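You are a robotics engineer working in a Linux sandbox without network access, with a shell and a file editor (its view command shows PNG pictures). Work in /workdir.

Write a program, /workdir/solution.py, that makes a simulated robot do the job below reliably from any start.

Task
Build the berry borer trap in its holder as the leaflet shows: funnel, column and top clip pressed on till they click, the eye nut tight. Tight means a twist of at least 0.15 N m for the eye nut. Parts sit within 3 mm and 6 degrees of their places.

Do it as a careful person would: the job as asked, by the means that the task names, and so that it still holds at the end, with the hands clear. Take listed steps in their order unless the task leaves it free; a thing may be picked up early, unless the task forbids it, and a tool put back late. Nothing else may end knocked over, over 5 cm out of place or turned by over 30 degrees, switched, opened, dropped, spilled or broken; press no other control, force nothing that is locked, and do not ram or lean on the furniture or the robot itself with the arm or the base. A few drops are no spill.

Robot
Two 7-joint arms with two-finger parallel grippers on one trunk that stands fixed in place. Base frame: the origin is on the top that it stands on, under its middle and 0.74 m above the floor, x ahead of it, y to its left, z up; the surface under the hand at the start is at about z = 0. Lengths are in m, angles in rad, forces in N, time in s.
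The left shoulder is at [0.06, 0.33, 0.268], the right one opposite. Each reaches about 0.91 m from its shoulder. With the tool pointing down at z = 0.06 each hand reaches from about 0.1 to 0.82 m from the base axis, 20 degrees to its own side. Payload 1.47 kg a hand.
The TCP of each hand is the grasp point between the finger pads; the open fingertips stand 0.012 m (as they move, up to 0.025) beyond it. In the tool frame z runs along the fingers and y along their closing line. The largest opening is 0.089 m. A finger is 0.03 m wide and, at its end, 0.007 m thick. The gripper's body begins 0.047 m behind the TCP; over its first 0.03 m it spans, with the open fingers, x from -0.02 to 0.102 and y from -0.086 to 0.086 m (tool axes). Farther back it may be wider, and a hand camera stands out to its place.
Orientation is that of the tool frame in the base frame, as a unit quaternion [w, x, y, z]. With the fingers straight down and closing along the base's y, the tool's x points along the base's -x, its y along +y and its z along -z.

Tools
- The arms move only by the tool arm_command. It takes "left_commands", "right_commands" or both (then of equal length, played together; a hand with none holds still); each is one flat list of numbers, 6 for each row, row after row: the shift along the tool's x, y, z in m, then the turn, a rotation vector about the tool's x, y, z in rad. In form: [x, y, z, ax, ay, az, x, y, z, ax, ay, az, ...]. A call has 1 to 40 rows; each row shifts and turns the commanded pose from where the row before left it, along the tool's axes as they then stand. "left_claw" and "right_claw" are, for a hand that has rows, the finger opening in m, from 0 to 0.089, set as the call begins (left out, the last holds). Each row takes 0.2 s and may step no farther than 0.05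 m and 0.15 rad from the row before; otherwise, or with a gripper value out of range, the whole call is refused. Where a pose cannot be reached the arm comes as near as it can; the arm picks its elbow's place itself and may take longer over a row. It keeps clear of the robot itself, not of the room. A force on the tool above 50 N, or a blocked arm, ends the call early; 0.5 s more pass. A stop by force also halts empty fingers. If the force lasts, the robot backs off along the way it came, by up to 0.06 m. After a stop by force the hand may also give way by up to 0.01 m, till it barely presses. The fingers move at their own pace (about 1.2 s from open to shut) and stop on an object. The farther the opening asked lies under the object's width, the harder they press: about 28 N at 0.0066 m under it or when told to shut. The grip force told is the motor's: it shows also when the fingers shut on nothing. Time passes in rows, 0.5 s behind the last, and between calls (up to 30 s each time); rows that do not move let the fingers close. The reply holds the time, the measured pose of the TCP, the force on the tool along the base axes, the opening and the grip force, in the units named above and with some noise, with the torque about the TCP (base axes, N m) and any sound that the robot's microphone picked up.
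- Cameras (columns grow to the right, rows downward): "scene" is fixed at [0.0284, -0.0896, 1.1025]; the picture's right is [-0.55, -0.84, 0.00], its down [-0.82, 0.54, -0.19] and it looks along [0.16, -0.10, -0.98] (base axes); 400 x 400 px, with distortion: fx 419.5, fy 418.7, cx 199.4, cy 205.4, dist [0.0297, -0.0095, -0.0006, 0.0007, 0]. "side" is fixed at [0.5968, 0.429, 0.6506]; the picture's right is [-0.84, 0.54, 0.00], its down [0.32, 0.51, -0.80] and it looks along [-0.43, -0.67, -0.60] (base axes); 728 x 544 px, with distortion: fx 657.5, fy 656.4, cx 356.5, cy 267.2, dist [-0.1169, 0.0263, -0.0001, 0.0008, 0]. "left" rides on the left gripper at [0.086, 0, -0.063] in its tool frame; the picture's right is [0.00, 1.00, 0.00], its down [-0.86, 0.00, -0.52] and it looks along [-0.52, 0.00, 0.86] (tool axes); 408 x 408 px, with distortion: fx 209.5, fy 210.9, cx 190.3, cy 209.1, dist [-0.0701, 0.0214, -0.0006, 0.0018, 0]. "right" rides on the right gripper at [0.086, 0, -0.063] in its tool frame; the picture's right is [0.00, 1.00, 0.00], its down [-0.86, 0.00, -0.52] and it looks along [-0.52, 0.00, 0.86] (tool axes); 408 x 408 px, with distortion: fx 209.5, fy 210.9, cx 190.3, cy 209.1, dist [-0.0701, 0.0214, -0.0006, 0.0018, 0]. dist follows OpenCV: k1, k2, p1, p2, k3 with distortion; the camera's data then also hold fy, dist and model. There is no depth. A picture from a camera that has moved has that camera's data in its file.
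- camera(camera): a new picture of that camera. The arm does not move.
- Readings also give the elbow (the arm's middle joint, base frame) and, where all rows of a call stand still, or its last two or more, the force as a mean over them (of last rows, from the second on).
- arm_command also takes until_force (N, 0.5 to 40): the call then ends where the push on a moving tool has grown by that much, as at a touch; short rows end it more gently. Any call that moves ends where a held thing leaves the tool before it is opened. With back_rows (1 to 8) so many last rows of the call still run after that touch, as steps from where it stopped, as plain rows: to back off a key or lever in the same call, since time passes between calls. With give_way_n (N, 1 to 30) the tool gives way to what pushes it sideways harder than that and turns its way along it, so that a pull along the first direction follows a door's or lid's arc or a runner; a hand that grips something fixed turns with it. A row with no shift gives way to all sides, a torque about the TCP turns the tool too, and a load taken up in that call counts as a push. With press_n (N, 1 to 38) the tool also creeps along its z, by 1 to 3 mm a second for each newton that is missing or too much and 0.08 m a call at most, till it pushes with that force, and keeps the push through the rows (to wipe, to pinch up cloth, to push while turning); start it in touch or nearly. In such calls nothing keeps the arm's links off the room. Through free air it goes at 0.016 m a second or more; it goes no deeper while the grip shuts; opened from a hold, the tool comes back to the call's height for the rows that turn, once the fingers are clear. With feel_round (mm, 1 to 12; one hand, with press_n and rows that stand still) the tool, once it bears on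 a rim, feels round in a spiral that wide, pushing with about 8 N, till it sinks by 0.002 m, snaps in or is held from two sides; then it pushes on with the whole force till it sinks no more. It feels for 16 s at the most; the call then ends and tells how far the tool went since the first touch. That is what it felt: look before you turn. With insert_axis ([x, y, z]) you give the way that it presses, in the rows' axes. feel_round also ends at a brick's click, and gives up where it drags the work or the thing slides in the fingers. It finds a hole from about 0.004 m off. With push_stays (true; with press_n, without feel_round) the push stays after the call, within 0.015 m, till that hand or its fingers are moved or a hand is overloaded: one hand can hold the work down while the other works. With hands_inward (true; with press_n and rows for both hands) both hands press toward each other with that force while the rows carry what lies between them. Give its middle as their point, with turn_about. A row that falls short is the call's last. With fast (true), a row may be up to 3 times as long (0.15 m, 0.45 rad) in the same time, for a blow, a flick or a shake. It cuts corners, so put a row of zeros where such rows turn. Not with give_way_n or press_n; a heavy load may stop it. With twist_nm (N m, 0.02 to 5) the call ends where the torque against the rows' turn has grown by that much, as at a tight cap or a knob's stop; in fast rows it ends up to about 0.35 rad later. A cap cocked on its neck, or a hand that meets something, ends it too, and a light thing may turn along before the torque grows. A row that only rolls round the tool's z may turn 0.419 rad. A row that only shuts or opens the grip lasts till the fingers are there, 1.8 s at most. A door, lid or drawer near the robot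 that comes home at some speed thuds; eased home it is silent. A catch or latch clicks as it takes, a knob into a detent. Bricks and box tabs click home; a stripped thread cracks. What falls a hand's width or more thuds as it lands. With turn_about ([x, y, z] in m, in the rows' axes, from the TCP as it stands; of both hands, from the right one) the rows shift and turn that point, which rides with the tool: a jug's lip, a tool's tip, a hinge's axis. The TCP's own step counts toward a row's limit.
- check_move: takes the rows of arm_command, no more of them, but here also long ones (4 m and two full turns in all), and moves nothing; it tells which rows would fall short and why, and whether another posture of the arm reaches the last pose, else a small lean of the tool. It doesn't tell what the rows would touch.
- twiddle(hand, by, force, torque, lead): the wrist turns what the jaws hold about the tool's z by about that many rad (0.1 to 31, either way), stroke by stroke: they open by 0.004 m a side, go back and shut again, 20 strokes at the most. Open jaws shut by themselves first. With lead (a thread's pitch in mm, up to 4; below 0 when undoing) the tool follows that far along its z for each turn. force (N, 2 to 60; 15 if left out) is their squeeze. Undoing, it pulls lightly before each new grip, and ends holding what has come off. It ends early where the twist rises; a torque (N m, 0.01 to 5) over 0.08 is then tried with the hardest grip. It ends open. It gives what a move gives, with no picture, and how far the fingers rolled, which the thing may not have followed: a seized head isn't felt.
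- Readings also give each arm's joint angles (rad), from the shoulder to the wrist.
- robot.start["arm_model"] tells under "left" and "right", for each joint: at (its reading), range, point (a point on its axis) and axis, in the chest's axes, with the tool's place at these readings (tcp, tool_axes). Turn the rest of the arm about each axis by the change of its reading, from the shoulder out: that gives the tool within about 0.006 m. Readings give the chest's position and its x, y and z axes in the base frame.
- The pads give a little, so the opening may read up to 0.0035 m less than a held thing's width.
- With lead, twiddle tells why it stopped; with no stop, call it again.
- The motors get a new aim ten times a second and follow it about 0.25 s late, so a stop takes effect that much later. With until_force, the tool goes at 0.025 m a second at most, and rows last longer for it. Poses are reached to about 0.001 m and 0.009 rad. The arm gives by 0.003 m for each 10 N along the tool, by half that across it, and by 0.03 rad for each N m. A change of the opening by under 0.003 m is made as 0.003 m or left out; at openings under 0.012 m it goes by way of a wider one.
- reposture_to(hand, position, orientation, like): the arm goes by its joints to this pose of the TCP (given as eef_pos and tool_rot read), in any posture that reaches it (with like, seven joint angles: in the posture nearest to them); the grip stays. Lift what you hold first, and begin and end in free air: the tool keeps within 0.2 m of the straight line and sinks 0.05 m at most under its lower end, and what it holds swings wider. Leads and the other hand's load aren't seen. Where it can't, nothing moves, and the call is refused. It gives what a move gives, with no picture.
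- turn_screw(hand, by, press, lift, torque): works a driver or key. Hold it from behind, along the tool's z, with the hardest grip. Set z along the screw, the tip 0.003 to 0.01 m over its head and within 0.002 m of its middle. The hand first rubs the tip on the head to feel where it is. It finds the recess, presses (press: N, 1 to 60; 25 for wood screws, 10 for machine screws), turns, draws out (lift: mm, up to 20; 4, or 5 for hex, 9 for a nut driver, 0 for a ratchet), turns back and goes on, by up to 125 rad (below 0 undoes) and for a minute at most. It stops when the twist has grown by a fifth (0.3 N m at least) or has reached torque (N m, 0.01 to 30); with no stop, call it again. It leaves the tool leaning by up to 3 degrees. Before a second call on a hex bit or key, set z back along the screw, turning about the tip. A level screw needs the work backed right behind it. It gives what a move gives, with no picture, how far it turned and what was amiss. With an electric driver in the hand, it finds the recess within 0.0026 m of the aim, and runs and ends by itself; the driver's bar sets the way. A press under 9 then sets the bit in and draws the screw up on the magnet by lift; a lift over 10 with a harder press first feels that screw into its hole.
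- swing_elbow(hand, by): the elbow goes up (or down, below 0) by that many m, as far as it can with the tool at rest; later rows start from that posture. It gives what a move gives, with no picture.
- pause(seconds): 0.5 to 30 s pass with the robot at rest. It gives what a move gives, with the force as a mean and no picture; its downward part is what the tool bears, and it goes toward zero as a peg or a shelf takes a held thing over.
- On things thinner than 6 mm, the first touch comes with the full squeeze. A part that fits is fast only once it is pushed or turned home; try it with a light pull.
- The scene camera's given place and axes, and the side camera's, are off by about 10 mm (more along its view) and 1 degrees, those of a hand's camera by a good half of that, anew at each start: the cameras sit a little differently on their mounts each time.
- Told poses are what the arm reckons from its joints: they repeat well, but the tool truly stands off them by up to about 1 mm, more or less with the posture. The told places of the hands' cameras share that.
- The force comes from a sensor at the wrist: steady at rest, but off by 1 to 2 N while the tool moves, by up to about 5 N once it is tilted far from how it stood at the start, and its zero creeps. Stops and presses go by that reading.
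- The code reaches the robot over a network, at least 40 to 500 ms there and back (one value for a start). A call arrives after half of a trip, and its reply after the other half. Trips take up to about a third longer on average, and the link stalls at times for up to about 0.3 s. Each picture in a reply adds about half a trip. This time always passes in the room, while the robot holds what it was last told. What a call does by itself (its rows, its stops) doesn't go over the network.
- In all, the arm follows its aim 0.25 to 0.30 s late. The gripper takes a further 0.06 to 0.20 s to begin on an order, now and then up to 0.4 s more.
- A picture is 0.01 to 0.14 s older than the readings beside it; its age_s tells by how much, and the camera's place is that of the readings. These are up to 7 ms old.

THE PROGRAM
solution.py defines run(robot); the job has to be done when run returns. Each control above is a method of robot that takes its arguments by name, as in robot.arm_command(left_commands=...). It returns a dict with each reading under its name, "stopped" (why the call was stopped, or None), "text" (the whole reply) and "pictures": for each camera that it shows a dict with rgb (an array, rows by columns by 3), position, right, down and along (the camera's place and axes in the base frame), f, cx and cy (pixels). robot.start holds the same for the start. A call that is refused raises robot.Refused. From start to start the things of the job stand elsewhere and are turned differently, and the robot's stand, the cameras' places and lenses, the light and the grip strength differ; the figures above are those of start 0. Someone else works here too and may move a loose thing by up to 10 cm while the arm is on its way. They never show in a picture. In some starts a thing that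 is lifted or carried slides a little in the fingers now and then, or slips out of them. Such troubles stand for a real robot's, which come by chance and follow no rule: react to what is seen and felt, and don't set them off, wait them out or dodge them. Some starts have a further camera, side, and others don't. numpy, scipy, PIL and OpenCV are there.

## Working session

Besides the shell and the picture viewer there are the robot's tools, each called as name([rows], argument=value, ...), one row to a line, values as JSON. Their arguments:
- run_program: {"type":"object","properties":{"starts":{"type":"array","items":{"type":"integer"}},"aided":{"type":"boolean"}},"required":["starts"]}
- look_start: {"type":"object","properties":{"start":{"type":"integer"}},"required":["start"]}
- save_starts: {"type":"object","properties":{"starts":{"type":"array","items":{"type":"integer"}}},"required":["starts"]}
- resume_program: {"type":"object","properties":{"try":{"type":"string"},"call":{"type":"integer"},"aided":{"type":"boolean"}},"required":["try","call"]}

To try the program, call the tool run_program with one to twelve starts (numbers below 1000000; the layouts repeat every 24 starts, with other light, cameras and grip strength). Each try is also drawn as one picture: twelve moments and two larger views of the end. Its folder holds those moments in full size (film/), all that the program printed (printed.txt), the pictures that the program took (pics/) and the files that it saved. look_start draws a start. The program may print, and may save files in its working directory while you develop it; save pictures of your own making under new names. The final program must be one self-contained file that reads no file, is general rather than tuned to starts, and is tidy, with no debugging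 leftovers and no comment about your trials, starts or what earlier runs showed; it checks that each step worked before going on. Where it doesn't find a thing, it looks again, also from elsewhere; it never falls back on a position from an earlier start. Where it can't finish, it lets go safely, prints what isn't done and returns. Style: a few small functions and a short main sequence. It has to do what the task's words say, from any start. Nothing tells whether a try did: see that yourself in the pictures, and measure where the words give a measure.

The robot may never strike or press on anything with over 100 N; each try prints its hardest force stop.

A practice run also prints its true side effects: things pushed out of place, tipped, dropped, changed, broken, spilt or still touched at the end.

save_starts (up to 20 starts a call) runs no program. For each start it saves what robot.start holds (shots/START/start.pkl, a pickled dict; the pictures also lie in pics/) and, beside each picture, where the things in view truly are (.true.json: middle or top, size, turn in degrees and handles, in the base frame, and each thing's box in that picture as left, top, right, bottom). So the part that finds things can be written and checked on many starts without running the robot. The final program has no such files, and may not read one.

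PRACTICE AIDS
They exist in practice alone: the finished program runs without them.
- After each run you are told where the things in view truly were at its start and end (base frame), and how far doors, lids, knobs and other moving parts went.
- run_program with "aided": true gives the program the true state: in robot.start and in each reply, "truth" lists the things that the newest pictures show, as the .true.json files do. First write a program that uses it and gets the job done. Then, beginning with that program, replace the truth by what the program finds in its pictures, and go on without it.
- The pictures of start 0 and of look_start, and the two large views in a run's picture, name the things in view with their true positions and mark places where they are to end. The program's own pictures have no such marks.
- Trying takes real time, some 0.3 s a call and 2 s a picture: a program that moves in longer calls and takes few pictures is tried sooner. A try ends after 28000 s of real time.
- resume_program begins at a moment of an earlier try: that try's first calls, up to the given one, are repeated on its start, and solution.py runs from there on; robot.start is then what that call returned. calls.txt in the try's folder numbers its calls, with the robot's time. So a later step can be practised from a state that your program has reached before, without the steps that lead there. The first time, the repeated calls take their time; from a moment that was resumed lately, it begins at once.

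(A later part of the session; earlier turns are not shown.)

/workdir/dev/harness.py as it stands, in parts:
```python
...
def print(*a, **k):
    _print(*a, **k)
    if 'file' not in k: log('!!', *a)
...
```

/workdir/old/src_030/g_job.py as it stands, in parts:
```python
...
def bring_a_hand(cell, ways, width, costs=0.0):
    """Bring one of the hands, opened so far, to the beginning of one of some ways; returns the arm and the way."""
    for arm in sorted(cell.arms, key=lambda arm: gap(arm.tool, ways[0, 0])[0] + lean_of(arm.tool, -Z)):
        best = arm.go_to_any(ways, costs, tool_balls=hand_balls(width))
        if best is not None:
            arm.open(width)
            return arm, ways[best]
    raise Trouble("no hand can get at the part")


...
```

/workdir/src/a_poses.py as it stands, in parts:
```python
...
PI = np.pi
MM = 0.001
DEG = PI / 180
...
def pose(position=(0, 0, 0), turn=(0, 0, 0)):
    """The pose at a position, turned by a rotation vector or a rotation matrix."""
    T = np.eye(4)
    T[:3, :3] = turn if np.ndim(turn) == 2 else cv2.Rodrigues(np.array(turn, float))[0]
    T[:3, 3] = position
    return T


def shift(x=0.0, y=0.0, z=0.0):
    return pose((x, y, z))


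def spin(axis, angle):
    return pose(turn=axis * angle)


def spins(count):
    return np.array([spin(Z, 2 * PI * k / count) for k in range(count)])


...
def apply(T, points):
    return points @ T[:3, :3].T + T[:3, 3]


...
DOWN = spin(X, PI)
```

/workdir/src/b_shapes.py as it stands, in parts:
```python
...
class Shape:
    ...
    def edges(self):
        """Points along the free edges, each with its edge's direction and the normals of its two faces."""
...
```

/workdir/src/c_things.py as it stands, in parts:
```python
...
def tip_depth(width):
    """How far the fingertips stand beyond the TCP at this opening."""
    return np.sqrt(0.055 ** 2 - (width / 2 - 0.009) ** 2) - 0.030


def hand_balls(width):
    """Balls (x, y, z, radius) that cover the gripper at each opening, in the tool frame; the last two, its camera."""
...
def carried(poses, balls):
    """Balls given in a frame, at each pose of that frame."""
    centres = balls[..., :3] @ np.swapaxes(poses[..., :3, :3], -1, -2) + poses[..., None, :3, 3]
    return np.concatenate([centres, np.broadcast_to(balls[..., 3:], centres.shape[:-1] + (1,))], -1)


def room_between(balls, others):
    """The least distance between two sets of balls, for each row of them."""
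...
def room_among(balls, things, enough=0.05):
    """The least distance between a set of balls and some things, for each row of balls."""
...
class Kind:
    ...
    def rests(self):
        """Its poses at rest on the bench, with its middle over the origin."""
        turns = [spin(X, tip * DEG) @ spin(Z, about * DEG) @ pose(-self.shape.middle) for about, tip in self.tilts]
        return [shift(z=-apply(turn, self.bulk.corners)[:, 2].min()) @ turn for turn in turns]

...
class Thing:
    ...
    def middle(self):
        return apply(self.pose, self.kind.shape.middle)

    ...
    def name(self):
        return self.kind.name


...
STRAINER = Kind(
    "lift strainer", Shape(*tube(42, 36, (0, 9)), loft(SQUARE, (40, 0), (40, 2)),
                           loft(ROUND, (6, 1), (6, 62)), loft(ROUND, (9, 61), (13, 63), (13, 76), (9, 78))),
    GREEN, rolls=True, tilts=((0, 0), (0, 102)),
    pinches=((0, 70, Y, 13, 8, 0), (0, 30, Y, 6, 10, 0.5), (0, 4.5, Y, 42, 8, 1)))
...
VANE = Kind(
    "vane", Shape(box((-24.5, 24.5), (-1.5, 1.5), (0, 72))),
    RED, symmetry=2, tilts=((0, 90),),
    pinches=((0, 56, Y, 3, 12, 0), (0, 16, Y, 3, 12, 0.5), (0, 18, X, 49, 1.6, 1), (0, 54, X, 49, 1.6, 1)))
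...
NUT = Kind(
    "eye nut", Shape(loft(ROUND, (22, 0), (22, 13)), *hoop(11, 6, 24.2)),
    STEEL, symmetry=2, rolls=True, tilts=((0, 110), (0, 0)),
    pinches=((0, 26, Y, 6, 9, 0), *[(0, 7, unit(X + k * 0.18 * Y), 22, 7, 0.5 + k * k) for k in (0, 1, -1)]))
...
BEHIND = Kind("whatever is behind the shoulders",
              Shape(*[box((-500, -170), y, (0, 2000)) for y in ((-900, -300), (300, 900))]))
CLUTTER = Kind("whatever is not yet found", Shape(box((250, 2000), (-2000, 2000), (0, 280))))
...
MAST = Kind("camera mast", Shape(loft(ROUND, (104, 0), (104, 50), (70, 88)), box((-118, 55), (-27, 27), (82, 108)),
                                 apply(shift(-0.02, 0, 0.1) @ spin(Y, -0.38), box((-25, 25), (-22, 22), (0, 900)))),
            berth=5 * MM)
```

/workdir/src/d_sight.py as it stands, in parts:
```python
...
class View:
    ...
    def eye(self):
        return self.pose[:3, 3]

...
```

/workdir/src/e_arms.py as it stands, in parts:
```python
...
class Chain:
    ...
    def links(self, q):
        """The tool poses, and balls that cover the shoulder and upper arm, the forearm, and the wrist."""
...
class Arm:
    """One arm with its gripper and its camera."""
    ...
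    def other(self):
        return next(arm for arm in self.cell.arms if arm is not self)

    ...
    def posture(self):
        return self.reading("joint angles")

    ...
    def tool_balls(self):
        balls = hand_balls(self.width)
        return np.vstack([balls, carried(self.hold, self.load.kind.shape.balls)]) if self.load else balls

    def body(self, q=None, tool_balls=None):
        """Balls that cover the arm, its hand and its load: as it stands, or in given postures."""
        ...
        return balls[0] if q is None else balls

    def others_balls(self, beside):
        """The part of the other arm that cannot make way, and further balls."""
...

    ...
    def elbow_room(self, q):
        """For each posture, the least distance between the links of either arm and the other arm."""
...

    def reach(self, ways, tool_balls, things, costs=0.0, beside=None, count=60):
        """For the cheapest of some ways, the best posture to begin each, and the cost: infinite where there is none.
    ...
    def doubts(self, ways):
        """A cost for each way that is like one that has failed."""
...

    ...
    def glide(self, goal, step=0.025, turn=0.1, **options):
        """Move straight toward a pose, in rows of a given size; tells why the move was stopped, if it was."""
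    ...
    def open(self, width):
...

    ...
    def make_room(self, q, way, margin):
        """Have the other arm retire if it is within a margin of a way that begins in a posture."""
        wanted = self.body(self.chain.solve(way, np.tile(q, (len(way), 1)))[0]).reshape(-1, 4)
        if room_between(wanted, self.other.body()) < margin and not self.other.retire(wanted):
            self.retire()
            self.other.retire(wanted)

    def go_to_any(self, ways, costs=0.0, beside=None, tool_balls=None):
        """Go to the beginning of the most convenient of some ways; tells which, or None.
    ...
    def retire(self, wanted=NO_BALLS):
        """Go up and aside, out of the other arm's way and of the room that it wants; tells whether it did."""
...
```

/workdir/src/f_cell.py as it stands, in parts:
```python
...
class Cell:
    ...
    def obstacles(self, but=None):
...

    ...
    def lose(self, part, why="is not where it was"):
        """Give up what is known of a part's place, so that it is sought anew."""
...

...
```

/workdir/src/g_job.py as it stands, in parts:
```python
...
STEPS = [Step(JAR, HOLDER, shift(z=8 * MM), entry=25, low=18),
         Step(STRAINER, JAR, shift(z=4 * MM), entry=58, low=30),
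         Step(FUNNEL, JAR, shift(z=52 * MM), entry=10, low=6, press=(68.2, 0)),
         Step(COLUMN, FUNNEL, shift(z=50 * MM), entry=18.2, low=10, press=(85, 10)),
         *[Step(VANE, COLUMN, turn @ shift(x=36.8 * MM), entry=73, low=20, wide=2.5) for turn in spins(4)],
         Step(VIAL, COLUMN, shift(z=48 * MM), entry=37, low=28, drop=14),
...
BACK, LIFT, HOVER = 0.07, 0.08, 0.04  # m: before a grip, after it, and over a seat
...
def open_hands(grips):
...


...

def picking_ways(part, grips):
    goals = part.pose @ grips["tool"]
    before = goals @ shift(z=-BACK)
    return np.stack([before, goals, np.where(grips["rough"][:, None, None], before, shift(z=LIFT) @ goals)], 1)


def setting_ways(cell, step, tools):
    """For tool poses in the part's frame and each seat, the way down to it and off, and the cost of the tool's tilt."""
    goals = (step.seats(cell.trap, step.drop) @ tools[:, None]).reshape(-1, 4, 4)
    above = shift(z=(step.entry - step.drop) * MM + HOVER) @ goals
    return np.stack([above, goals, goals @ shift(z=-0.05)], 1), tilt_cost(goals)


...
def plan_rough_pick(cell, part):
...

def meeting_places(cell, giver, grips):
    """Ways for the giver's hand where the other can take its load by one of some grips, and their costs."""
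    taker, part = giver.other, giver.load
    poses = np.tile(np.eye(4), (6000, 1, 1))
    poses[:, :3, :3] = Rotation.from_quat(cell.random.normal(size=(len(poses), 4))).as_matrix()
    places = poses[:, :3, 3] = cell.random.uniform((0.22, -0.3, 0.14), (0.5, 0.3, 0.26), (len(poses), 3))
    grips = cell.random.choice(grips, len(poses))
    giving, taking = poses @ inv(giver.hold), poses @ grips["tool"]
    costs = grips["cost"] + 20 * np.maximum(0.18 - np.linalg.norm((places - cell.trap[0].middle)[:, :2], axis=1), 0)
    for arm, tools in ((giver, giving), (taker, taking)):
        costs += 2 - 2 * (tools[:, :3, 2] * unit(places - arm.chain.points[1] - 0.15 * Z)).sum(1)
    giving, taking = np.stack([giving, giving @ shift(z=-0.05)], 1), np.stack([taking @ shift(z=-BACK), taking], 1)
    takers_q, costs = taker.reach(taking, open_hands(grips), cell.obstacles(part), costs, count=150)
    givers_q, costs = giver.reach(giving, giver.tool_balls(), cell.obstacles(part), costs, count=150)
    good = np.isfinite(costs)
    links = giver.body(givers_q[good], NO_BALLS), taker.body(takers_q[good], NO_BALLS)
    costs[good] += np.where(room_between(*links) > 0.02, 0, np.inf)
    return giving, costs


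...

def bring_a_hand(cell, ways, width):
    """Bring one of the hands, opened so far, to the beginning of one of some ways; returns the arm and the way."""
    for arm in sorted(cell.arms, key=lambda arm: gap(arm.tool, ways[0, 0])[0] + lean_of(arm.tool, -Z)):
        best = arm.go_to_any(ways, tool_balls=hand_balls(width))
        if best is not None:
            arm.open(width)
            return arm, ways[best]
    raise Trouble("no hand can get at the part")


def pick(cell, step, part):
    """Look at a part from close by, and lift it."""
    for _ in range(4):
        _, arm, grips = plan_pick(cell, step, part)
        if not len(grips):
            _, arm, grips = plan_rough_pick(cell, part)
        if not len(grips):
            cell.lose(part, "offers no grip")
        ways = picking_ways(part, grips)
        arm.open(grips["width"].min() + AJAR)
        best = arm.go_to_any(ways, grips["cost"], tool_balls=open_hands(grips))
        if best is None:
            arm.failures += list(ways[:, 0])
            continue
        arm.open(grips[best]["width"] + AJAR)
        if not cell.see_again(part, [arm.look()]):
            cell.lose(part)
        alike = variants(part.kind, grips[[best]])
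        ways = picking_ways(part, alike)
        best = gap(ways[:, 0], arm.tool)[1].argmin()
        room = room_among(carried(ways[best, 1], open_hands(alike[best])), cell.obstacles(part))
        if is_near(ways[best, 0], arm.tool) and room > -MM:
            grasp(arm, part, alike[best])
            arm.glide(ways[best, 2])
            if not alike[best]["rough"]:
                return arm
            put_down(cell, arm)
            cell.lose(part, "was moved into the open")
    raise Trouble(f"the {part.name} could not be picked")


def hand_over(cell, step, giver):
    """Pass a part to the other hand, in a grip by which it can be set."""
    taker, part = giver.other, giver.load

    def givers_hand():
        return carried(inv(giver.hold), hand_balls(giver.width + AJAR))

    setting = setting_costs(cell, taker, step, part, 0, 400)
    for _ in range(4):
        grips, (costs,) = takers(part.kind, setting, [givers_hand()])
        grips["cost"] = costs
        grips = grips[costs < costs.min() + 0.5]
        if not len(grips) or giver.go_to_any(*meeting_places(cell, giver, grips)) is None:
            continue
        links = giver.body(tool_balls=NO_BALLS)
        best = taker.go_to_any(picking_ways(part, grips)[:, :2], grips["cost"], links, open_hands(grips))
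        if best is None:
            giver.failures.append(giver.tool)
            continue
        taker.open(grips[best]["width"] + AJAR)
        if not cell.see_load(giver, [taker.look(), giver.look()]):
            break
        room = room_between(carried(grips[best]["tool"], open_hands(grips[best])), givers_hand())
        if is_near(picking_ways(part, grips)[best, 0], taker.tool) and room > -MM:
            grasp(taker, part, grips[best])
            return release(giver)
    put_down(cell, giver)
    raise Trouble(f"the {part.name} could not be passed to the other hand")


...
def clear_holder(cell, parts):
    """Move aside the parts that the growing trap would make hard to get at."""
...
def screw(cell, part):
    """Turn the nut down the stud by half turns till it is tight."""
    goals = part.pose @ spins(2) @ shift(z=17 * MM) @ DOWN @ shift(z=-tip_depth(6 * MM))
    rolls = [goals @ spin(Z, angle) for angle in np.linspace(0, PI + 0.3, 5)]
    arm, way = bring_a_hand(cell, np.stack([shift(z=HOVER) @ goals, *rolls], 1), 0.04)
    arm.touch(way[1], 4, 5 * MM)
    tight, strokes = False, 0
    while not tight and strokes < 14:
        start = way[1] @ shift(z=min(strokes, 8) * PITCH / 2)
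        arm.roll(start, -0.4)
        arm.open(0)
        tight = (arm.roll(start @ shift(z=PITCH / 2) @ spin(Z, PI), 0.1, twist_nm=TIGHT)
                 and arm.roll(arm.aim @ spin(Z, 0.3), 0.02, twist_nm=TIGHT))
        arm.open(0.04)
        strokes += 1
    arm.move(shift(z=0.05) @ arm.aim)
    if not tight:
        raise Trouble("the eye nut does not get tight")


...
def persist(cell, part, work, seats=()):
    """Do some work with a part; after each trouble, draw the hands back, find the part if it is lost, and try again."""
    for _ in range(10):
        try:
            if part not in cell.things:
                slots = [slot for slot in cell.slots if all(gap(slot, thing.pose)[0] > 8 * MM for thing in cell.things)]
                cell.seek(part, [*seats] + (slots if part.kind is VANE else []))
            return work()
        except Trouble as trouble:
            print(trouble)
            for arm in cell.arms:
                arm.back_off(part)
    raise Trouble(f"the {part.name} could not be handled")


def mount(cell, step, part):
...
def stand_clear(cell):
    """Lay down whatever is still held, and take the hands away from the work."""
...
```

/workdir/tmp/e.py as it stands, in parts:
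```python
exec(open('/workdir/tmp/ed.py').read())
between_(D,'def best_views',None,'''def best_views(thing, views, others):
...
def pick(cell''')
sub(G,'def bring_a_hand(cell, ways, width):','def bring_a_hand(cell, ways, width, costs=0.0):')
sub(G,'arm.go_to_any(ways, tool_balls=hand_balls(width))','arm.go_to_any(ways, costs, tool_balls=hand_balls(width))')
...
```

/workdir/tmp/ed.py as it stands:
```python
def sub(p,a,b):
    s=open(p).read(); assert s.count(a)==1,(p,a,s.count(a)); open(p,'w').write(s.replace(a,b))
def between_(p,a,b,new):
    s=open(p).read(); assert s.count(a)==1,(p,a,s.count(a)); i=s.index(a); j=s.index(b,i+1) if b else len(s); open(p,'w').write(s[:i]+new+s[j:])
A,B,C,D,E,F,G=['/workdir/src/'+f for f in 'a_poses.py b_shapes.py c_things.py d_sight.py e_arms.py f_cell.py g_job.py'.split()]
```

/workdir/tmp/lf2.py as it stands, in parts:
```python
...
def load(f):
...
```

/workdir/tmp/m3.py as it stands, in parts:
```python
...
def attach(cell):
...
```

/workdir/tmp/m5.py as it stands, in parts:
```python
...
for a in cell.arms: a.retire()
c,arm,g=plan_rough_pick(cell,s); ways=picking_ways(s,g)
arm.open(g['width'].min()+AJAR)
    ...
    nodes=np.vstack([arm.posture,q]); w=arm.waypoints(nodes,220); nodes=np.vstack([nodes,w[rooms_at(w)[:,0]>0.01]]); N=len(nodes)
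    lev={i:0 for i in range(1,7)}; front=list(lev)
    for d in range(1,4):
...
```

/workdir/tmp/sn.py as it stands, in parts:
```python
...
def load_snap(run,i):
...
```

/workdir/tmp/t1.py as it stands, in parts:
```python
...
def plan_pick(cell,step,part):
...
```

```bash
cd /workdir && cat tmp/t1.py tmp/mockall.sh; cat > tmp/e20.py <<'EOF'
exec(open('/workdir/tmp/ed.py').read())
sub(C,"((-900, -300), (300, 900))","((-900, -360), (360, 900))")
sub(E,"and not self.other.retire(wanted):","and not self.other.retire(wanted + [0, 0, 0, 0.04]):")
between_(G,"def picking_ways(part, grips):","def setting_ways",'''def way_out(cell, part):
    """The shifts that get a part off the bench: straight up, or first aside from under what overhangs it."""
    points, things = np.insert(apply(part.pose, part.kind.shape.edges[0]), 3, 0, axis=1), cell.obstacles(part)[1:]
    for far in (0, 0.03, 0.06):
        slides = far * spins(12 if far else 1)[:, :3, 0]
        paths = np.vstack([np.linspace(0, slides, 8), np.linspace(slides, slides + LIFT * Z, 9)])
        room = room_among(points + np.insert(paths, 3, 0, axis=2)[:, :, None], things, 0.01)
        free = room.min(0) > min(room[0, 0], 0) - 2 * MM
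        if free.any():
            slide = slides[(free + room.mean(0)).argmax()]
            return [pose(slide + rise * Z) for rise in ((MM, LIFT) if far else (LIFT,))]
    return [shift(z=LIFT)]


def grasping_ways(part, grips):
    goals = part.pose @ grips["tool"]
    return np.stack([goals @ shift(z=-BACK), goals], 1)


def picking_ways(cell, part, grips):
    """For each grip, the way in and out; from a rough one the hand does not rise, but draws back along its fingers."""
    ways = grasping_ways(part, grips)
    outs = np.array(way_out(cell, part)) @ ways[:, 1:]
    outs[grips["rough"], -1] = shift(z=-LIFT) @ outs[grips["rough"], -1] @ shift(z=-BACK)
    return np.concatenate([ways, outs], 1)


''')
s=open(G).read()
s=s.replace("picking_ways(part, grips)[:, :2]","grasping_ways(part, grips)").replace("picking_ways(part, grips)[best, 0]","grasping_ways(part, grips)[best, 0]").replace("picking_ways(part, ","picking_ways(cell, part, ")
open(G,'w').write(s)
sub(G,'''def meeting_places(''','''def choose_grips(cell, step, part):
    """The arm and the grips to pick a part by; rough ones where there are no others, or the best have failed."""
    cost, arm, grips = plan_pick(cell, step, part)
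    if not len(grips) or np.all(arm.doubts(grasping_ways(part, grips))):
        rough_cost, *rough = plan_rough_pick(cell, part)
        if rough_cost + 4.5 < cost:
            return rough
    if not len(grips):
        cell.lose(part, "offers no grip")
    return arm, grips


def meeting_places(''')
sub(G,'''        _, arm, grips = plan_pick(cell, step, part)
        if not len(grips):
            _, arm, grips = plan_rough_pick(cell, part)
        if not len(grips):
            cell.lose(part, "offers no grip")
''','''        arm, grips = choose_grips(cell, step, part)
''')
sub(G,'''            arm.glide(ways[best, 2])
''','''            for out in ways[best, 2:]:
                arm.glide(out)
''')
sub(G,"def bring_a_hand(cell, ways, width):","def bring_a_hand(cell, ways, width, costs=0.0):")
sub(G,"best = arm.go_to_any(ways, tool_balls=hand_balls(width))","best = arm.go_to_any(ways, costs, tool_balls=hand_balls(width))")
sub(G,'''    goals = part.pose @ spins(2) @ shift(z=17 * MM) @ DOWN @ shift(z=-tip_depth(6 * MM))
''','''    askew = np.repeat([0, 0.33, -0.33], 2)  # where the wrist's range asks for it; the fingers turn the loose nut straight
    turns = [spin(Z, k * PI + angle) for k, angle in enumerate(askew)]
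    goals = part.pose @ turns @ shift(z=17 * MM) @ DOWN @ shift(z=-tip_depth(6 * MM))
''')
sub(G,"*rolls], 1), 0.04)","*rolls], 1), 0.04, 3 * np.abs(askew))")
sub(G,"    for _ in range(10):\n        try:","    for _ in range(14):\n        try:")
EOF
python3 tmp/e20.py; export OMP_NUM_THREADS=1 OPENBLAS_NUM_THREADS=1; cat > tmp/m4.py <<'EOF'
import sys; sys.argv=['x']
exec(open('/workdir/tmp/mvbench.py').read())
for run,i,kind,T in (('055_start420',1,STRAINER,pose((-0.111,-0.012,0),124*DEG*Z)),('055_start418',11,NUT,None),('055_start416',1,STRAINER,pose((-0.007,0.09,0),-13.4*DEG*Z))):
    cell,parts=load_snap(run,i); s=[p for p in parts if p.kind is kind][0]
    if T is not None: s.pose=T
    attach(cell); CELL=cell; SL.update(ref=0,limit=0.04)
    _print([w[:3,3] for w in way_out(cell,s)])
    t=time.time()
    try: mount(cell,STEPS[i],s)
    except Trouble as e: LOG.append('FAILED')
    _print(LOG,SL['ref'],time.time()-t)
EOF
python3 tmp/m4.py & python3 tmp/mvbench.py "[83,95,109,151]"; wait
```

```text
exec(open('/workdir/tmp/base2.py').read()); exec(open('/workdir/dev/mock.py').read())
_pp=plan_pick
def plan_pick(cell,step,part):
    r=_pp(cell,step,part)
    if sys._getframe(1).f_code.co_name=='clear_holder': LOG.append(f"<{part.name[-4:]} {r[0]:.1f}>")
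    return r
if __name__=='__main__':
  for n in sys.argv[1:]: mock_run(int(n))
cd /workdir; export OMP_NUM_THREADS=1 OPENBLAS_NUM_THREADS=1; rm -f /tmp/fails/*
python3 tmp/t1.py ${1:-0 1 2 3 52 5 6 7 8 9 10 11} > /tmp/m1.txt 2>&1 &
python3 tmp/t1.py ${2:-12 13 14 15 16 17 18 19 20 21 22 23} > /tmp/m2.txt 2>&1; wait
cat /tmp/m1.txt /tmp/m2.txt | uniq -c | sed 's/^ *1 //' | cut -c1-420
83 L17 column [ 0.27 -0.3 ] rack 12 15s ref 7 [short]x2 L down [was moved into open] Lx1
109 L13 top clip [ 0.03 -0.2 ] base 34 12s ref 6 [short]x4 Lx1
sampled [16]
[array([-0.06 ,  0.   ,  0.001]), array([-0.06,  0.  ,  0.08])]
['[lift strainer could not be picked]', '[lift strainer could not be picked]', '[lift strainer could not be picked]', '[lift strainer could not be picked]', '[lift strainer could not be picked]', '[lift strainer could not be picked]', '[lift strainer could not be picked]', '[lift strainer could not be picked]', '[lift strainer could not be picked]', '[lift strainer could not be picked]', '[lift strainer could not be picked]', '[lift strainer could not be picked]', '[lift strainer could not be picked]', '[lift strainer could not be picked]', 'FAILED'] 0 364.7206220626831
[array([0.  , 0.  , 0.08])]
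['R', 'down', '[eye nut was moved into open]', 'L'] 10 7.371185064315796
[array([0.  , 0.  , 0.08])]
['R'] 0 12.135746479034424
```

```bash
cd /workdir && export OMP_NUM_THREADS=1 OPENBLAS_NUM_THREADS=1; cat > tmp/m6.py <<'EOF'
import sys; sys.argv=['x']
exec(open('/workdir/tmp/mvbench.py').read())
cell,parts=load_snap('055_start420',1); s=[p for p in parts if p.kind is STRAINER][0]; s.pose=pose((-0.111,-0.012,0),124*DEG*Z)
attach(cell); CELL=cell; SL.update(ref=0,limit=0.04)
def comps(arm,qq,balls):
    T,upper,fore,wrist=arm.chain.links(qq); hand=np.concatenate([wrist,carried(T,balls)],1); moving=np.concatenate([upper[:,2:],fore,hand],1)
    d={t.name[:6]:room_among(moving,[t])[0] for t in cell.obstacles()}
    d.update(ob=room_between(hand,arm.chain.base)[0],up=room_between(hand,upper)[0],fo=room_between(hand[:,3:],fore[:,:3])[0]+0.03)
    m=Thing(MAST,np.eye(4)); d.update(m_fore=room_among(fore,[m])[0],m_wr=room_among(wrist,[m])[0])
    return {k:int(v*1000) for k,v in d.items() if v<0.03}
_w=way_out
for slide in ((-0.06,0),(0,-0.06),(-0.03,-0.052)):
    way_out=lambda c,p:[shift(*slide,0.001),shift(*slide,LIFT)]
    for c,arm,g in (plan_pick(cell,STEPS[1],s),plan_rough_pick(cell,s)):
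        _print(slide,c,arm.hand,len(g))
        if not len(g): continue
        ways=picking_ways(cell,s,g); q,tot=arm.reach(ways,open_hands(g),cell.obstacles(s),g['cost'])
        for k in np.argsort(tot)[:5]: _print('   ',tot[k].round(2),q[k].round(1),ways[k,1,:3,2].round(2),ways[k,1,:3,3].round(3),g['width'][k].round(3),comps(arm,q[k:k+1],open_hands(g[k])))
EOF
python3 tmp/m6.py
```

```text
(-0.06, 0) 6.3247172173722666 left 6
    6.32 [ 2.2  0.3  0.6  2.5 -1.3  1.3  2.8] [ 0.48 -0.72 -0.5 ] [-0.121  0.002  0.03 ] 0.006 {'whatev': 22, 'camera': 9}
    6.32 [ 2.2  0.3  0.6  2.5 -1.3  1.3  2.8] [ 0.48 -0.72 -0.5 ] [-0.121  0.002  0.03 ] 0.006 {'whatev': 22, 'camera': 9}
    6.68 [ 2.2  0.3  0.6  2.5 -1.2  1.3  2.8] [ 0.48 -0.72 -0.5 ] [-0.123  0.005  0.032] 0.006 {'whatev': 19, 'camera': 7}
    6.68 [ 2.2  0.3  0.6  2.5 -1.2  1.3  2.8] [ 0.48 -0.72 -0.5 ] [-0.123  0.005  0.032] 0.006 {'whatev': 19, 'camera': 7}
    7.09 [ 2.2  0.2  0.6  2.5 -1.2  1.3  2.8] [ 0.48 -0.72 -0.5 ] [-0.12   0.002  0.04 ] 0.006 {'whatev': 14, 'camera': 3}
(-0.06, 0) 1.2342748950500515 left 3
    1.23 [ 2.6  0.3  0.   2.2 -0.8  1.2  2.6] [ 0.68 -0.39 -0.62] [-0.119 -0.005  0.027] 0.053 {'whatev': 5, 'camera': 8}
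    1.98 [ 2.1  0.3  0.6  2.4 -1.1  1.2  2.7] [ 0.55 -0.55 -0.62] [-0.129  0.01   0.027] 0.043 {'camera': 20}
    2.01 [ 2.1  0.1  0.6  2.6 -1.2  1.   2.7] [ 0.39 -0.68 -0.62] [-0.126  0.011  0.027] 0.043 {'whatev': 20, 'camera': 20}
(0, -0.06) 6.4855477653896685 right 14
    6.49 [ 2.6  0.2  0.   2.4 -0.8  1.1  2.6] [ 0.59  0.4  -0.71] [-0.125 -0.021  0.034] 0.006 {'whatev': 11, 'camera': 12}
    6.49 [ 2.6  0.2  0.   2.4 -0.8  1.1  2.6] [ 0.59  0.4  -0.71] [-0.125 -0.021  0.034] 0.006 {'whatev': 11, 'camera': 12}
    6.49 [ 2.6  0.2  0.   2.4 -0.8  1.2 -0.6] [ 0.59  0.4  -0.71] [-0.128 -0.023  0.037] 0.006 {'whatev': 10, 'camera': 15}
    6.49 [ 2.6  0.2  0.   2.4 -0.8  1.2 -0.6] [ 0.59  0.4  -0.71] [-0.128 -0.023  0.037] 0.006 {'whatev': 10, 'camera': 15}
    6.76 [ 2.2  0.5  0.6  2.2 -1.   1.5  2.9] [ 0.72  0.48 -0.5 ] [-0.125 -0.022  0.03 ] 0.006 {'camera': 21}
(0, -0.06) 1.3442304385041501 right 8
    1.34 [ 2.5 -0.2  0.   2.7 -1.   0.7  2.2] [ 0.28  0.49 -0.83] [-0.12  -0.021  0.03 ] 0.049 {'camera': 6}
    1.54 [ 2.5  0.1  0.   2.4 -0.7  1.   2.5] [ 0.49  0.28 -0.83] [-0.131 -0.025  0.028] 0.043 {'whatev': 14, 'camera': 18, 'm_wr': 29}
    1.56 [ 2.5  0.2  0.   2.3 -0.5  1.1  2.6] [ 0.55  0.15 -0.83] [-0.132 -0.022  0.028] 0.045 {'camera': 18, 'm_wr': 18}
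    1.57 [ 2.5 -0.   0.   2.6 -0.8  0.9  2.4] [ 0.4   0.4  -0.83] [-0.13  -0.027  0.028] 0.044 {'camera': 17}
    1.63 [ 2.5  0.6  0.   1.9 -0.5  1.5  2.7] [ 0.78 -0.   -0.62] [-0.123 -0.014  0.026] 0.055 {'camera': 14, 'm_fore': 14}
(-0.03, -0.052) 6.400562204280737 left 6
    6.4 [ 2.2  0.3  0.6  2.5 -1.3  1.3  2.8] [ 0.48 -0.72 -0.5 ] [-0.121  0.002  0.03 ] 0.006 {'whatev': 22, 'camera': 9}
    6.4 [ 2.2  0.3  0.6  2.5 -1.3  1.3  2.8] [ 0.48 -0.72 -0.5 ] [-0.121  0.002  0.03 ] 0.006 {'whatev': 22, 'camera': 9}
    6.73 [ 2.2  0.3  0.6  2.5 -1.2  1.3  2.8] [ 0.48 -0.72 -0.5 ] [-0.123  0.005  0.032] 0.006 {'whatev': 19, 'camera': 7}
    6.73 [ 2.2  0.3  0.6  2.5 -1.2  1.3  2.8] [ 0.48 -0.72 -0.5 ] [-0.123  0.005  0.032] 0.006 {'whatev': 19, 'camera': 7}
    7.09 [ 2.2  0.2  0.6  2.5 -1.2  1.3  2.8] [ 0.48 -0.72 -0.5 ] [-0.12   0.002  0.04 ] 0.006 {'whatev': 14, 'camera': 3}
(-0.03, -0.052) 1.3442304385041501 right 8
    1.34 [ 2.5 -0.2  0.   2.7 -1.   0.7  2.2] [ 0.28  0.49 -0.83] [-0.12  -0.021  0.03 ] 0.049 {'camera': 6}
    1.48 [ 2.6  0.4  0.   2.1 -0.6  1.4  2.7] [ 0.76  0.2  -0.62] [-0.124 -0.018  0.027] 0.049 {'whatev': 20, 'camera': 24, 'm_fore': 29}
    1.56 [ 2.5  0.2  0.   2.3 -0.5  1.1  2.6] [ 0.55  0.15 -0.83] [-0.132 -0.022  0.028] 0.045 {'camera': 18, 'm_wr': 18}
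    1.57 [ 2.5 -0.   0.   2.6 -0.8  0.9  2.4] [ 0.4   0.4  -0.83] [-0.13  -0.027  0.028] 0.044 {'camera': 17}
    1.6 [ 2.5  0.6  0.   1.9 -0.5  1.5  2.7] [ 0.78 -0.   -0.62] [-0.123 -0.014  0.026] 0.055 {'camera': 14, 'm_fore': 14}
```

```bash
cd /workdir && export OMP_NUM_THREADS=1 OPENBLAS_NUM_THREADS=1; cat > tmp/fuzz.py <<'EOF'
# whole job on the refusing mock, in made-up layouts
import sys; FARG=sys.argv[1:]; sys.argv=['x']
exec(open('/workdir/tmp/mvbench.py').read())
def layout(seed):
    global CELL
    rng=np.random.default_rng(seed); name=NAMES[seed%len(NAMES)]; cell,parts=load_snap(name,0)
    if len(cell.room)<3: cell.room.insert(1,Thing(BEHIND,np.eye(4)))
    parts=sorted(parts,key=lambda p:[s.kind for s in STEPS].index(p.kind)); loose=[p for p in parts if p.kind is not VANE]
    bases=np.vstack([a.chain.base for a in cell.arms]); holder=cell.trap[0]
    def room(t,T,obst):
        b=carried(T,np.insert(t.kind.shape.edges[0],3,0,1)[::2]); c=np.array([[*T[:2,3],0.01,0]])
        return min([room_among(b,[o],0.2)+o.kind.berth for o in obst]+[room_between(b,bases)-0.03]+[np.linalg.norm((apply(T,t.kind.shape.middle)-o.middle)[:2])-0.075 for o in obst if o.kind is not MAST])
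    placed=[t for t in cell.things if t not in loose and t is not holder]
    for _ in range(30):
        c=holder.middle*[1,1,0]; T=pose(c+rng.normal(size=3)*[0.04,0.04,0],rng.normal()*0.15*Z)@pose(-c)@holder.pose
        if room(holder,T,placed)>0.025: holder.pose=T; break
    placed.append(holder); spots=[p.middle*[1,1,0] for p in loose]
    for p in sorted(loose,key=lambda p:-p.kind.shape.radius):
        while True:
            T=pose(spots[rng.integers(8)]+rng.normal(size=3)*[0.03,0.03,0],rng.uniform(0,7)*Z)@p.kind.rests[0]
            if room(p,T,placed)>0.02: break
        p.pose=T; placed.append(p)
    attach(cell); CELL=cell; SL.update(ref=0,limit=[0.025,0.033,0.04][seed%3],n=seed%4,rng=rng)
    things=cell.things; cell.things=things[:2]
    for a in cell.arms: a.retire()
    cell.things=things
    return cell,parts,name
def brief(): return ' '.join(k+(f'x{n}' if n>1 else '') for k,g in itertools.groupby(LOG) for n in [len(list(g))])[-330:]
if FARG:
  for seed in eval(FARG[0]):
    cell,parts,name=layout(seed); t=time.time()
    try:
        clear_holder(cell,parts)
        for i,(step,part) in enumerate(zip(STEPS,parts)): LOG.append(f'{i}:'); mount(cell,step,part)
    except Trouble as e: LOG.append(f'FAILED {len(cell.trap)-1}')
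    stand_clear(cell); clear=min(room_among(a.body(),cell.things[1:]) for a in cell.arms)
    if clear<0.03: LOG.append(f'[NEAR {clear:.3f}]')
    bad=sum('[' in l and 'open' not in l for l in LOG)>2 or 'FAILED' in ' '.join(LOG) or 'NEAR' in LOG[-1]
    _print('BAD' if bad else 'ok',seed,f"L{int(name.split('start')[1])%24} {cell.trap[0].middle[:2].round(2)} {time.time()-t:.0f}s ref {SL['ref']}",brief(),flush=True)
EOF
rm -rf /tmp/srcA; cp -r src /tmp/srcA; (SRC=/tmp/srcA python3 tmp/fuzz.py "range(0,96)" > /tmp/f1.txt 2>&1 &  SRC=/tmp/srcA python3 tmp/fuzz.py "range(96,192)" > /tmp/f2.txt 2>&1; wait); cat /tmp/f1.txt /tmp/f2.txt | grep -v ^ok
```

```text
Still running in the background as job /tmp/bash_jobs.1000/39f255b6e97c (pid 12658).
```

```bash
cd /workdir && export OMP_NUM_THREADS=1 OPENBLAS_NUM_THREADS=1; sed -i 's/picking_ways(s,g)/picking_ways(cell,s,g)/; s/range(1,7)/range(1,len(q)+1)/' tmp/m5.py; python3 tmp/m5.py | tail; cat /tmp/f1.txt /tmp/f2.txt | cut -c1-200 | head -12;  cat /tmp/f1.txt /tmp/f2.txt | wc -l;  cat /tmp/f1.txt /tmp/f2.txt | grep -v ^ok
```

```text
195 1 21 False
195 2 3 False
195 3 0 False
199 1 27 False
199 2 7 False
199 3 84 False
195 1 22 False
195 2 8 False
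195 3 73 False
ok 0 L0 [ 0.28 -0.22] 21s ref 14 0: L 1: L 2: R 3: R 4: R 5: R 6: R 7: R 8: R 9: L 10: R 11: R L
ok 1 L1 [ 0.32 -0.  ] 22s ref 4 0: L slip 1: L 2: L 3: R 4: R 5: R 6: R 7: R 8: L 9: L 10: R 11: R L
ok 2 L2 [ 0.3  -0.26] 23s ref 4 0: R slipx2 1: R 2: L 3: R 4: R 5: R 6: R 7: R 8: L 9: R 10: L 11: L R
ok 3 L3 [ 0.3  -0.19] 22s ref 0 0: R slipx3 1: L 2: L 3: L 4: R 5: R 6: R 7: R 8: R 9: R 10: L 11: R L
ok 4 L4 [ 0.31 -0.21] 30s ref 1 0: R 1: [short] R 2: R 3: R 4: R 5: R 6: R 7: R 8: L 9: L 10: R 11: L R
BAD 5 L5 [ 0.27 -0.31] 39s ref 0 oved into open] R down [vane was moved into open] R down [vane was moved into open] R down [vane was moved into open] R down [vane was moved into open] R down [vane wa
BAD 6 L6 [ 0.3  -0.09] 24s ref 0 0: R slipx2 1: [short]x3 R 2: L 3: L 4: R 5: R 6: L 7: [short]x2 R 8: L 9: L 10: R 11: R L
ok 7 L7 [0.3 0. ] 30s ref 14 0: R 1: R slipx3 2: L 3: L 4: L 5: L 6: L 7: L 8: L 9: L 10: L 11: R L
BAD 8 L8 [ 0.2  -0.18] 48s ref 68 0: L 1: [short]x2 R 2: R [no hand can get at part] L 3: R [no hand can get at part] L 4: L 5: L 6: L 7: L 8: R 9: R 10: L 11: R L
ok 9 L9 [ 0.25 -0.18] 24s ref 0 0: R slip 1: R 2: L 3: R 4: [short] R 5: R 6: R 7: R 8: R 9: L 10: L 11: R L
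ok 10 L10 [ 0.24 -0.17] 31s ref 6 0: L slipx2 1: L 2: R 3: R 4: L 5: L 6: [short]x2 R 7: R 8: L 9: L 10: L 11: R L
ok 11 L11 [ 0.33 -0.11] 29s ref 2 0: R slipx2 down [catch jar could not be passed to other hand] R slip 1: L 2: L 3: L 4: R 5: R 6: R 7: R 8: R 9: R 10: R 11: L R
37
BAD 5 L5 [ 0.27 -0.31] 39s ref 0 oved into open] R down [vane was moved into open] R down [vane was moved into open] R down [vane was moved into open] R down [vane was moved into open] R down [vane was moved into open] R down [vane was moved into open] R down [vane was moved into open] R down [vane was moved into open] R down [vane was moved into open] FAILED 4
BAD 6 L6 [ 0.3  -0.09] 24s ref 0 0: R slipx2 1: [short]x3 R 2: L 3: L 4: R 5: R 6: L 7: [short]x2 R 8: L 9: L 10: R 11: R L
BAD 8 L8 [ 0.2  -0.18] 48s ref 68 0: L 1: [short]x2 R 2: R [no hand can get at part] L 3: R [no hand can get at part] L 4: L 5: L 6: L 7: L 8: R 9: R 10: L 11: R L
BAD 12 L12 [ 0.32 -0.18] 45s ref 0 0: R 1: L 2: R 3: R 4: R 5: R 6: R 7: R 8: [short]x3 R 9: R 10: R 11: R L
BAD 98 L2 [ 0.24 -0.29] 48s ref 27  get at part] R [no hand can get at part] R [no hand can get at part] R [no hand can get at part] R [no hand can get at part] R [no hand can get at part] R [no hand can get at part] R [no hand can get at part] R [no hand can get at part] R [no hand can get at part] R [no hand can get at part] R [no hand can get at part] FAILED 3
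BAD 101 L5 [ 0.27 -0.33] 28s ref 22  get at part] L [no hand can get at part] L [no hand can get at part] L [no hand can get at part] L [no hand can get at part] L [no hand can get at part] L [no hand can get at part] L [no hand can get at part] L [no hand can get at part] L [no hand can get at part] L [no hand can get at part] L [no hand can get at part] FAILED 3
BAD 102 L6 [ 0.28 -0.08] 36s ref 2 0: R slipx2 1: R 2: R 3: R 4: R 5: L 6: L 7: [short]x5 L down [vane was moved into open] L R 8: R 9: L 10: R 11: R L
```

```bash
cd /workdir && export OMP_NUM_THREADS=1 OPENBLAS_NUM_THREADS=1; python3 -c "
import pickle; H=pickle.load(open('dev/holders.pkl','rb')); print([(k,H[k][0][:2,3].round(2).tolist()) for k in range(24)])"; cat > tmp/m12.py <<'EOF'
import sys; seed=int(sys.argv[1]); I=int(sys.argv[2]); N=int(sys.argv[3]); sys.argv=['x']
exec(open('/workdir/tmp/fuzz.py').read())
cell,parts,name=layout(seed); _print(name,SL['limit'])
import traceback
clear_holder(cell,parts)
for i in range(I): mount(cell,STEPS[i],parts[i])
_tr=Arm.travel; n=[0]
def who(): return '>'.join(f.name for f in traceback.extract_stack()[4:-2] if f.name not in('go_to_any','<lambda>','gta','set_part'))
def comps(arm,qq,balls):
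    T,upper,fore,wrist=arm.chain.links(qq); hand=np.concatenate([wrist,carried(T,balls)],1); moving=np.concatenate([upper[:,2:],fore,hand],1)
    d={t.name[:6]:room_among(moving,[t])[0] for t in cell.obstacles()}
    d.update(ob=room_between(hand,arm.chain.base)[0],up=room_between(hand,upper)[0],fo=room_between(hand[:,3:],fore[:,:3])[0]+0.03,fixed=room_between(moving,arm.others_balls(None))[0],elbow=arm.elbow_room(qq)[0])
    return {k:int(v*1000) for k,v in d.items() if v<0.045}
def tr(self,goals,costs,count,berth):
    r0=SL['ref']; r=_tr(self,goals,costs,count,berth)
    if r is None or SL['ref']>r0: _print('    travel',self.hand,len(goals),count,r,'ref',SL['ref']-r0,goals[0].round(1),comps(self,goals[:1],self.tool_balls()))
    return r
Arm.travel=tr
_go=Arm.go_to_any
def gta(self,*a,**k):
    r=_go(self,*a,**k)
    if 'retire' not in who() or r is None: _print(self.hand,who(),r,LOG[-1:],self.posture.round(1),comps(self,self.posture[None],self.tool_balls())); n[0]+=1
    if n[0]>N: sys.exit()
    return r
Arm.go_to_any=gta
step,part=STEPS[I],parts[I]
if N: mount(cell,step,part)
EOF
python3 tmp/m12.py 98 3 7; python3 tmp/m12.py 101 3 7;  python3 tmp/m12.py 8 2 7
```

```text
[(0, [0.28, -0.21]), (1, [0.31, -0.04]), (2, [0.29, -0.24]), (3, [0.32, -0.18]), (4, [0.33, -0.2]), (5, [0.3, -0.25]), (6, [0.26, -0.16]), (7, [0.3, -0.01]), (8, [0.27, -0.13]), (9, [0.28, -0.19]), (10, [0.25, -0.18]), (11, [0.33, -0.16]), (12, [0.32, -0.22]), (13, [0.26, -0.02]), (14, [0.27, -0.23]), (15, [0.27, -0.19]), (16, [0.29, -0.23]), (17, [0.27, -0.17]), (18, [0.28, -0.07]), (19, [0.34, -0.16]), (20, [0.29, -0.25]), (21, [0.5, -0.04]), (22, [0.26, -0.15]), (23, [0.28, -0.14])]
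042_start170 0.04
right pick 4 ['L'] [-0.1 -0.1 -0.   2.5  0.2  0.9  0.5] {'funnel': 39, 'column': 39}
right present None ['R'] [-0.1 -0.2  0.   2.6  0.2  1.   0.5] {'funnel': 25, 'column': -12}
right present>hand_over 5306 ['R'] [ 0.5 -0.1 -0.   2.4  0.8  0.6  0.8] {'column': -12}
left present>hand_over 0 ['R'] [ 0.4 -0.2 -0.   2.7  2.1  0.9  1.7] {'column': 31}
    travel left 1 45 None ref 2 [ 1.3  0.4 -0.   1.6  0.1  0.9 -0.3] {'funnel': 29, 'column': -14, 'fixed': 25, 'elbow': 36}
    travel left 1 220 None ref 2 [ 1.3  0.4 -0.   1.6  0.1  0.9 -0.3] {'funnel': 29, 'column': -14, 'fixed': 25, 'elbow': 36}
left present None ['L'] [ 1.3  0.4 -0.   1.5  0.1  1.1 -0.3] {'column': -12, 'fixed': 38}
left present>hand_over>put_down>put_down 169 ['L'] [ 1.   0.2 -0.   2.   0.2  1.1 -2.3] {'column': -12}
left pick 2 ['[column could not be passed to other hand]'] [ 1.1  0.1 -0.   2.2  0.   0.9 -2.1] {'column': 37}
    travel left 2 45 None ref 4 [ 1.3  0.6 -0.   1.1 -0.   1.4  1.4] {'funnel': 29, 'column': 8, 'fixed': 21, 'elbow': 37}
    travel left 2 220 None ref 4 [ 1.3  0.6 -0.   1.1 -0.   1.4  1.4] {'funnel': 29, 'column': -6, 'fixed': 21, 'elbow': 37}
left present None ['L'] [ 1.6  0.6 -0.6  1.1  0.3  1.5  2.7] {'column': -12}
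035_start149 0.04
right pick 2 ['L'] [ 0.5  0.  -0.   2.4  0.2  1.2  0.3] {'column': 35}
right present 2 ['R'] [ 0.9 -0.5  0.   2.7 -0.7  1.8  2.5] {'funnel': 29, 'column': -12}
left present>watch>look_at 473 ['R'] [ 0.7  0.7  0.   1.5  1.3  1.4 -0.8] {}
left present>watch>look_at 555 ['R'] [0.7 0.9 0.  1.4 1.4 1.5 2.5] {'leafle': 14, 'funnel': 19}
right press_home>bring_a_hand None ['R'] [ 1.  -0.3  0.   2.6 -0.6  1.7  2.7] {'funnel': 40, 'column': 17, 'elbow': 30}
left press_home>bring_a_hand None ['R'] [0.7 0.9 0.  1.4 1.4 1.5 2.5] {'leafle': 14, 'funnel': 19, 'elbow': 30}
left pick 13 ['[no hand can get at part]'] [ 1.2  0.5 -0.   1.4  0.1  1.  -0.2] {'column': 34, 'fixed': 31}
left present 2 ['L'] [ 1.3  0.6 -0.   1.3  0.1  1.  -0.2] {'funnel': 29, 'column': -12, 'fixed': 37}
055_start416 0.04
right pick 8 ['R'] [ 0.   0.3 -0.   2.  -0.1  0.6 -2.7] {'funnel': 44}
right present 2 ['R'] [ 0.8 -0.7  0.   2.7 -0.   1.4 -0. ] {'whatev': 33, 'funnel': -26, 'catch ': 18, 'lift s': 11}
    travel left 12 45 None ref 0 [ 1.6 -0.3  0.   2.6 -1.3  0.5 -1.3] {'camera': 32, 'funnel': 26}
    travel left 12 220 None ref 0 [ 1.6 -0.3  0.   2.6 -1.3  0.5 -1.3] {'camera': 32, 'funnel': 26}
left present>watch>look_at None ['R'] [-0.9 -0.9  0.4  1.8  0.4  2.2 -2.3] {'wall': 29, 'camera': 38}
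    travel left 9 45 None ref 0 [ 1.7  0.1  0.   2.3 -1.1  0.9 -1.1] {'camera': 7, 'funnel': 14, 'fixed': 13, 'elbow': 39}
    travel left 12 220 2 ref 1 [ 1.7  0.1  0.   2.3 -1.1  0.9 -1.1] {'camera': 7, 'funnel': 14, 'fixed': 13, 'elbow': 39}
left present>watch>look_at 437 ['R'] [ 0.6  0.8  0.   1.5  1.   1.7 -1. ] {'leafle': 13}
right press_home>bring_a_hand None ['R'] [ 0.8 -0.6  0.   2.7 -0.   1.3 -0. ] {'whatev': 44, 'funnel': 25}
    travel left 1 45 None ref 2 [ 1.3  0.3 -0.   1.9 -0.   1.   0.6] {'funnel': 29, 'fixed': 16, 'elbow': 24}
    travel left 1 220 None ref 2 [ 1.3  0.3 -0.   1.9 -0.   1.   2.1] {'funnel': 29, 'fixed': 28, 'elbow': 35}
left press_home>bring_a_hand None ['R'] [ 1.2  0.2 -0.   1.9  0.   1.1  2. ] {}
    travel left 6 45 1 ref 2 [ 1.3  0.2 -0.   1.8 -0.   1.1  2.1] {'fixed': 29, 'elbow': 36}
left pick 56 ['[no hand can get at part]'] [ 1.2  0.1 -0.   2.   0.3  0.9  1.8] {'funnel': 44}
left present 3 ['L'] [ 1.3  0.1 -0.   2.1 -0.2  0.7 -2.4] {'funnel': -26, 'catch ': 18, 'lift s': 11, 'fixed': 39}
```

```bash
cd /workdir && export OMP_NUM_THREADS=1 OPENBLAS_NUM_THREADS=1; kill -- -$(cat /tmp/bash_jobs.1000/39f255b6e97c/pid); cat /tmp/f1.txt /tmp/f2.txt | wc -l; cat /tmp/f1.txt /tmp/f2.txt | grep -v ^ok | awk '{n=split($0,a," "); print substr($0,1,45), substr($0,length($0)-100)}'
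python3 - <<'EOF'
exec(open('/workdir/tmp/ed.py').read())
sub('/workdir/tmp/fuzz.py',"if room(holder,T,placed)>0.025:","if room(holder,T,placed)>0.025 and T[0,3]>0.235 and cdist(T[None,:3,3],bases[:,:3]).min()>0.225:")
EOF
(SRC=/tmp/srcA python3 tmp/fuzz.py "range(200,296)" > /tmp/f1.txt 2>&1 &  SRC=/tmp/srcA python3 tmp/fuzz.py "range(296,392)" > /tmp/f2.txt 2>&1; wait); echo done
```

```text
43
BAD 5 L5 [ 0.27 -0.31] 39s ref 0 oved into op ane was moved into open] R down [vane was moved into open] R down [vane was moved into open] FAILED 4
BAD 6 L6 [ 0.3  -0.09] 24s ref 0 0: R slipx2   24s ref 0 0: R slipx2 1: [short]x3 R 2: L 3: L 4: R 5: R 6: L 7: [short]x2 R 8: L 9: L 10: R 11: R L
BAD 8 L8 [ 0.2  -0.18] 48s ref 68 0: L 1: [sh  hand can get at part] L 3: R [no hand can get at part] L 4: L 5: L 6: L 7: L 8: R 9: R 10: L 11: R L
BAD 12 L12 [ 0.32 -0.18] 45s ref 0 0: R 1: L  L12 [ 0.32 -0.18] 45s ref 0 0: R 1: L 2: R 3: R 4: R 5: R 6: R 7: R 8: [short]x3 R 9: R 10: R 11: R L
BAD 98 L2 [ 0.24 -0.29] 48s ref 27  get at pa at part] R [no hand can get at part] R [no hand can get at part] R [no hand can get at part] FAILED 3
BAD 101 L5 [ 0.27 -0.33] 28s ref 22  get at p at part] L [no hand can get at part] L [no hand can get at part] L [no hand can get at part] FAILED 3
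BAD 102 L6 [ 0.28 -0.08] 36s ref 2 0: R slipx R 2: R 3: R 4: R 5: L 6: L 7: [short]x5 L down [vane was moved into open] L R 8: R 9: L 10: R 11: R L
BAD 113 L17 [ 0.33 -0.15] 50s ref 9 0: R 1: L .15] 50s ref 9 0: R 1: L slip 2: L 3: R 4: [short] R 5: [short]x2 R 6: L 7: R 8: R 9: R 10: R 11: R L
Still running in the background as job /tmp/bash_jobs.1000/2ee4c112959f (pid 12728).
```

```bash
cd /workdir && export OMP_NUM_THREADS=1 OPENBLAS_NUM_THREADS=1; python3 tmp/m12.py 102 7 4; python3 tmp/m12.py 12 8 3;  python3 tmp/m12.py 113 5 2;  python3 tmp/m12.py 6 1 3
```

```text
035_start150 0.025
left pick 2 ['L'] [ 1.3  0.7 -0.   1.4  0.1  0.8 -0.4] {'vane': 37, 'fixed': 22}
left pick 8 ['[short]'] [ 1.3  0.7 -0.   1.4  0.1  0.8  2.8] {'vane': 37, 'fixed': 22}
left pick 2 ['[short]'] [ 1.3  0.7 -0.   1.4  0.1  0.8 -0.4] {'vane': 37, 'fixed': 22}
left pick 8 ['[short]'] [ 1.3  0.7 -0.   1.4  0.1  0.8  2.8] {'vane': 37, 'fixed': 22}
    travel right 12 45 None ref 0 [-0.8 -0.6 -0.   2.2 -0.   1.5 -1.6] {'whatev': 43, 'elbow': 41}
left pick 8 ['[short]'] [1.2 0.8 0.  1.2 0.3 1.  2.1] {'vane': 23}
055_start420 0.025
left pick 3 ['R'] [1.2 0.9 0.  1.  0.3 1.2 1.8] {'funnel': 33}
left pick 1 ['[short]'] [ 1.3  0.8  0.   1.3  0.2  0.9 -0.8] {'fixed': 35}
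left pick 4 ['[short]'] [ 1.2  0.9  0.   1.   0.3  1.2 -1.4] {'fixed': 30}
right pick 7 ['[short]'] [-0.3 -0.2 -0.   2.6  0.1  1.3  0.1] {}
042_start161 0.04
left pick 23 ['R'] [ 1.2  0.8 -0.   1.2  0.1  0.9 -0.5] {}
left pick 4 ['[short]'] [ 1.2  0.8 -0.   1.2  0.1  0.9  2.7] {'funnel': 39}
right pick 34 ['[short]'] [-0.8 -0.4 -0.   2.7  0.4  1.2  0.6] {}
035_start150 0.025
left pick 11 ['slip'] [ 1.3  0.5 -0.   1.5 -0.   1.1 -0.3] {'fixed': 24, 'elbow': 33}
left pick 6 ['[short]'] [ 1.3  0.5 -0.   1.5 -0.   1.1  1.3] {'fixed': 17, 'elbow': 26}
left pick 3 ['[short]'] [ 1.7  0.6 -0.6  1.5  0.4  1.1  2.7] {'fixed': 24, 'elbow': 33}
right pick 8 ['[short]'] [ 0.2 -0.3 -0.   2.5  0.1  1.4  0.2] {}
```

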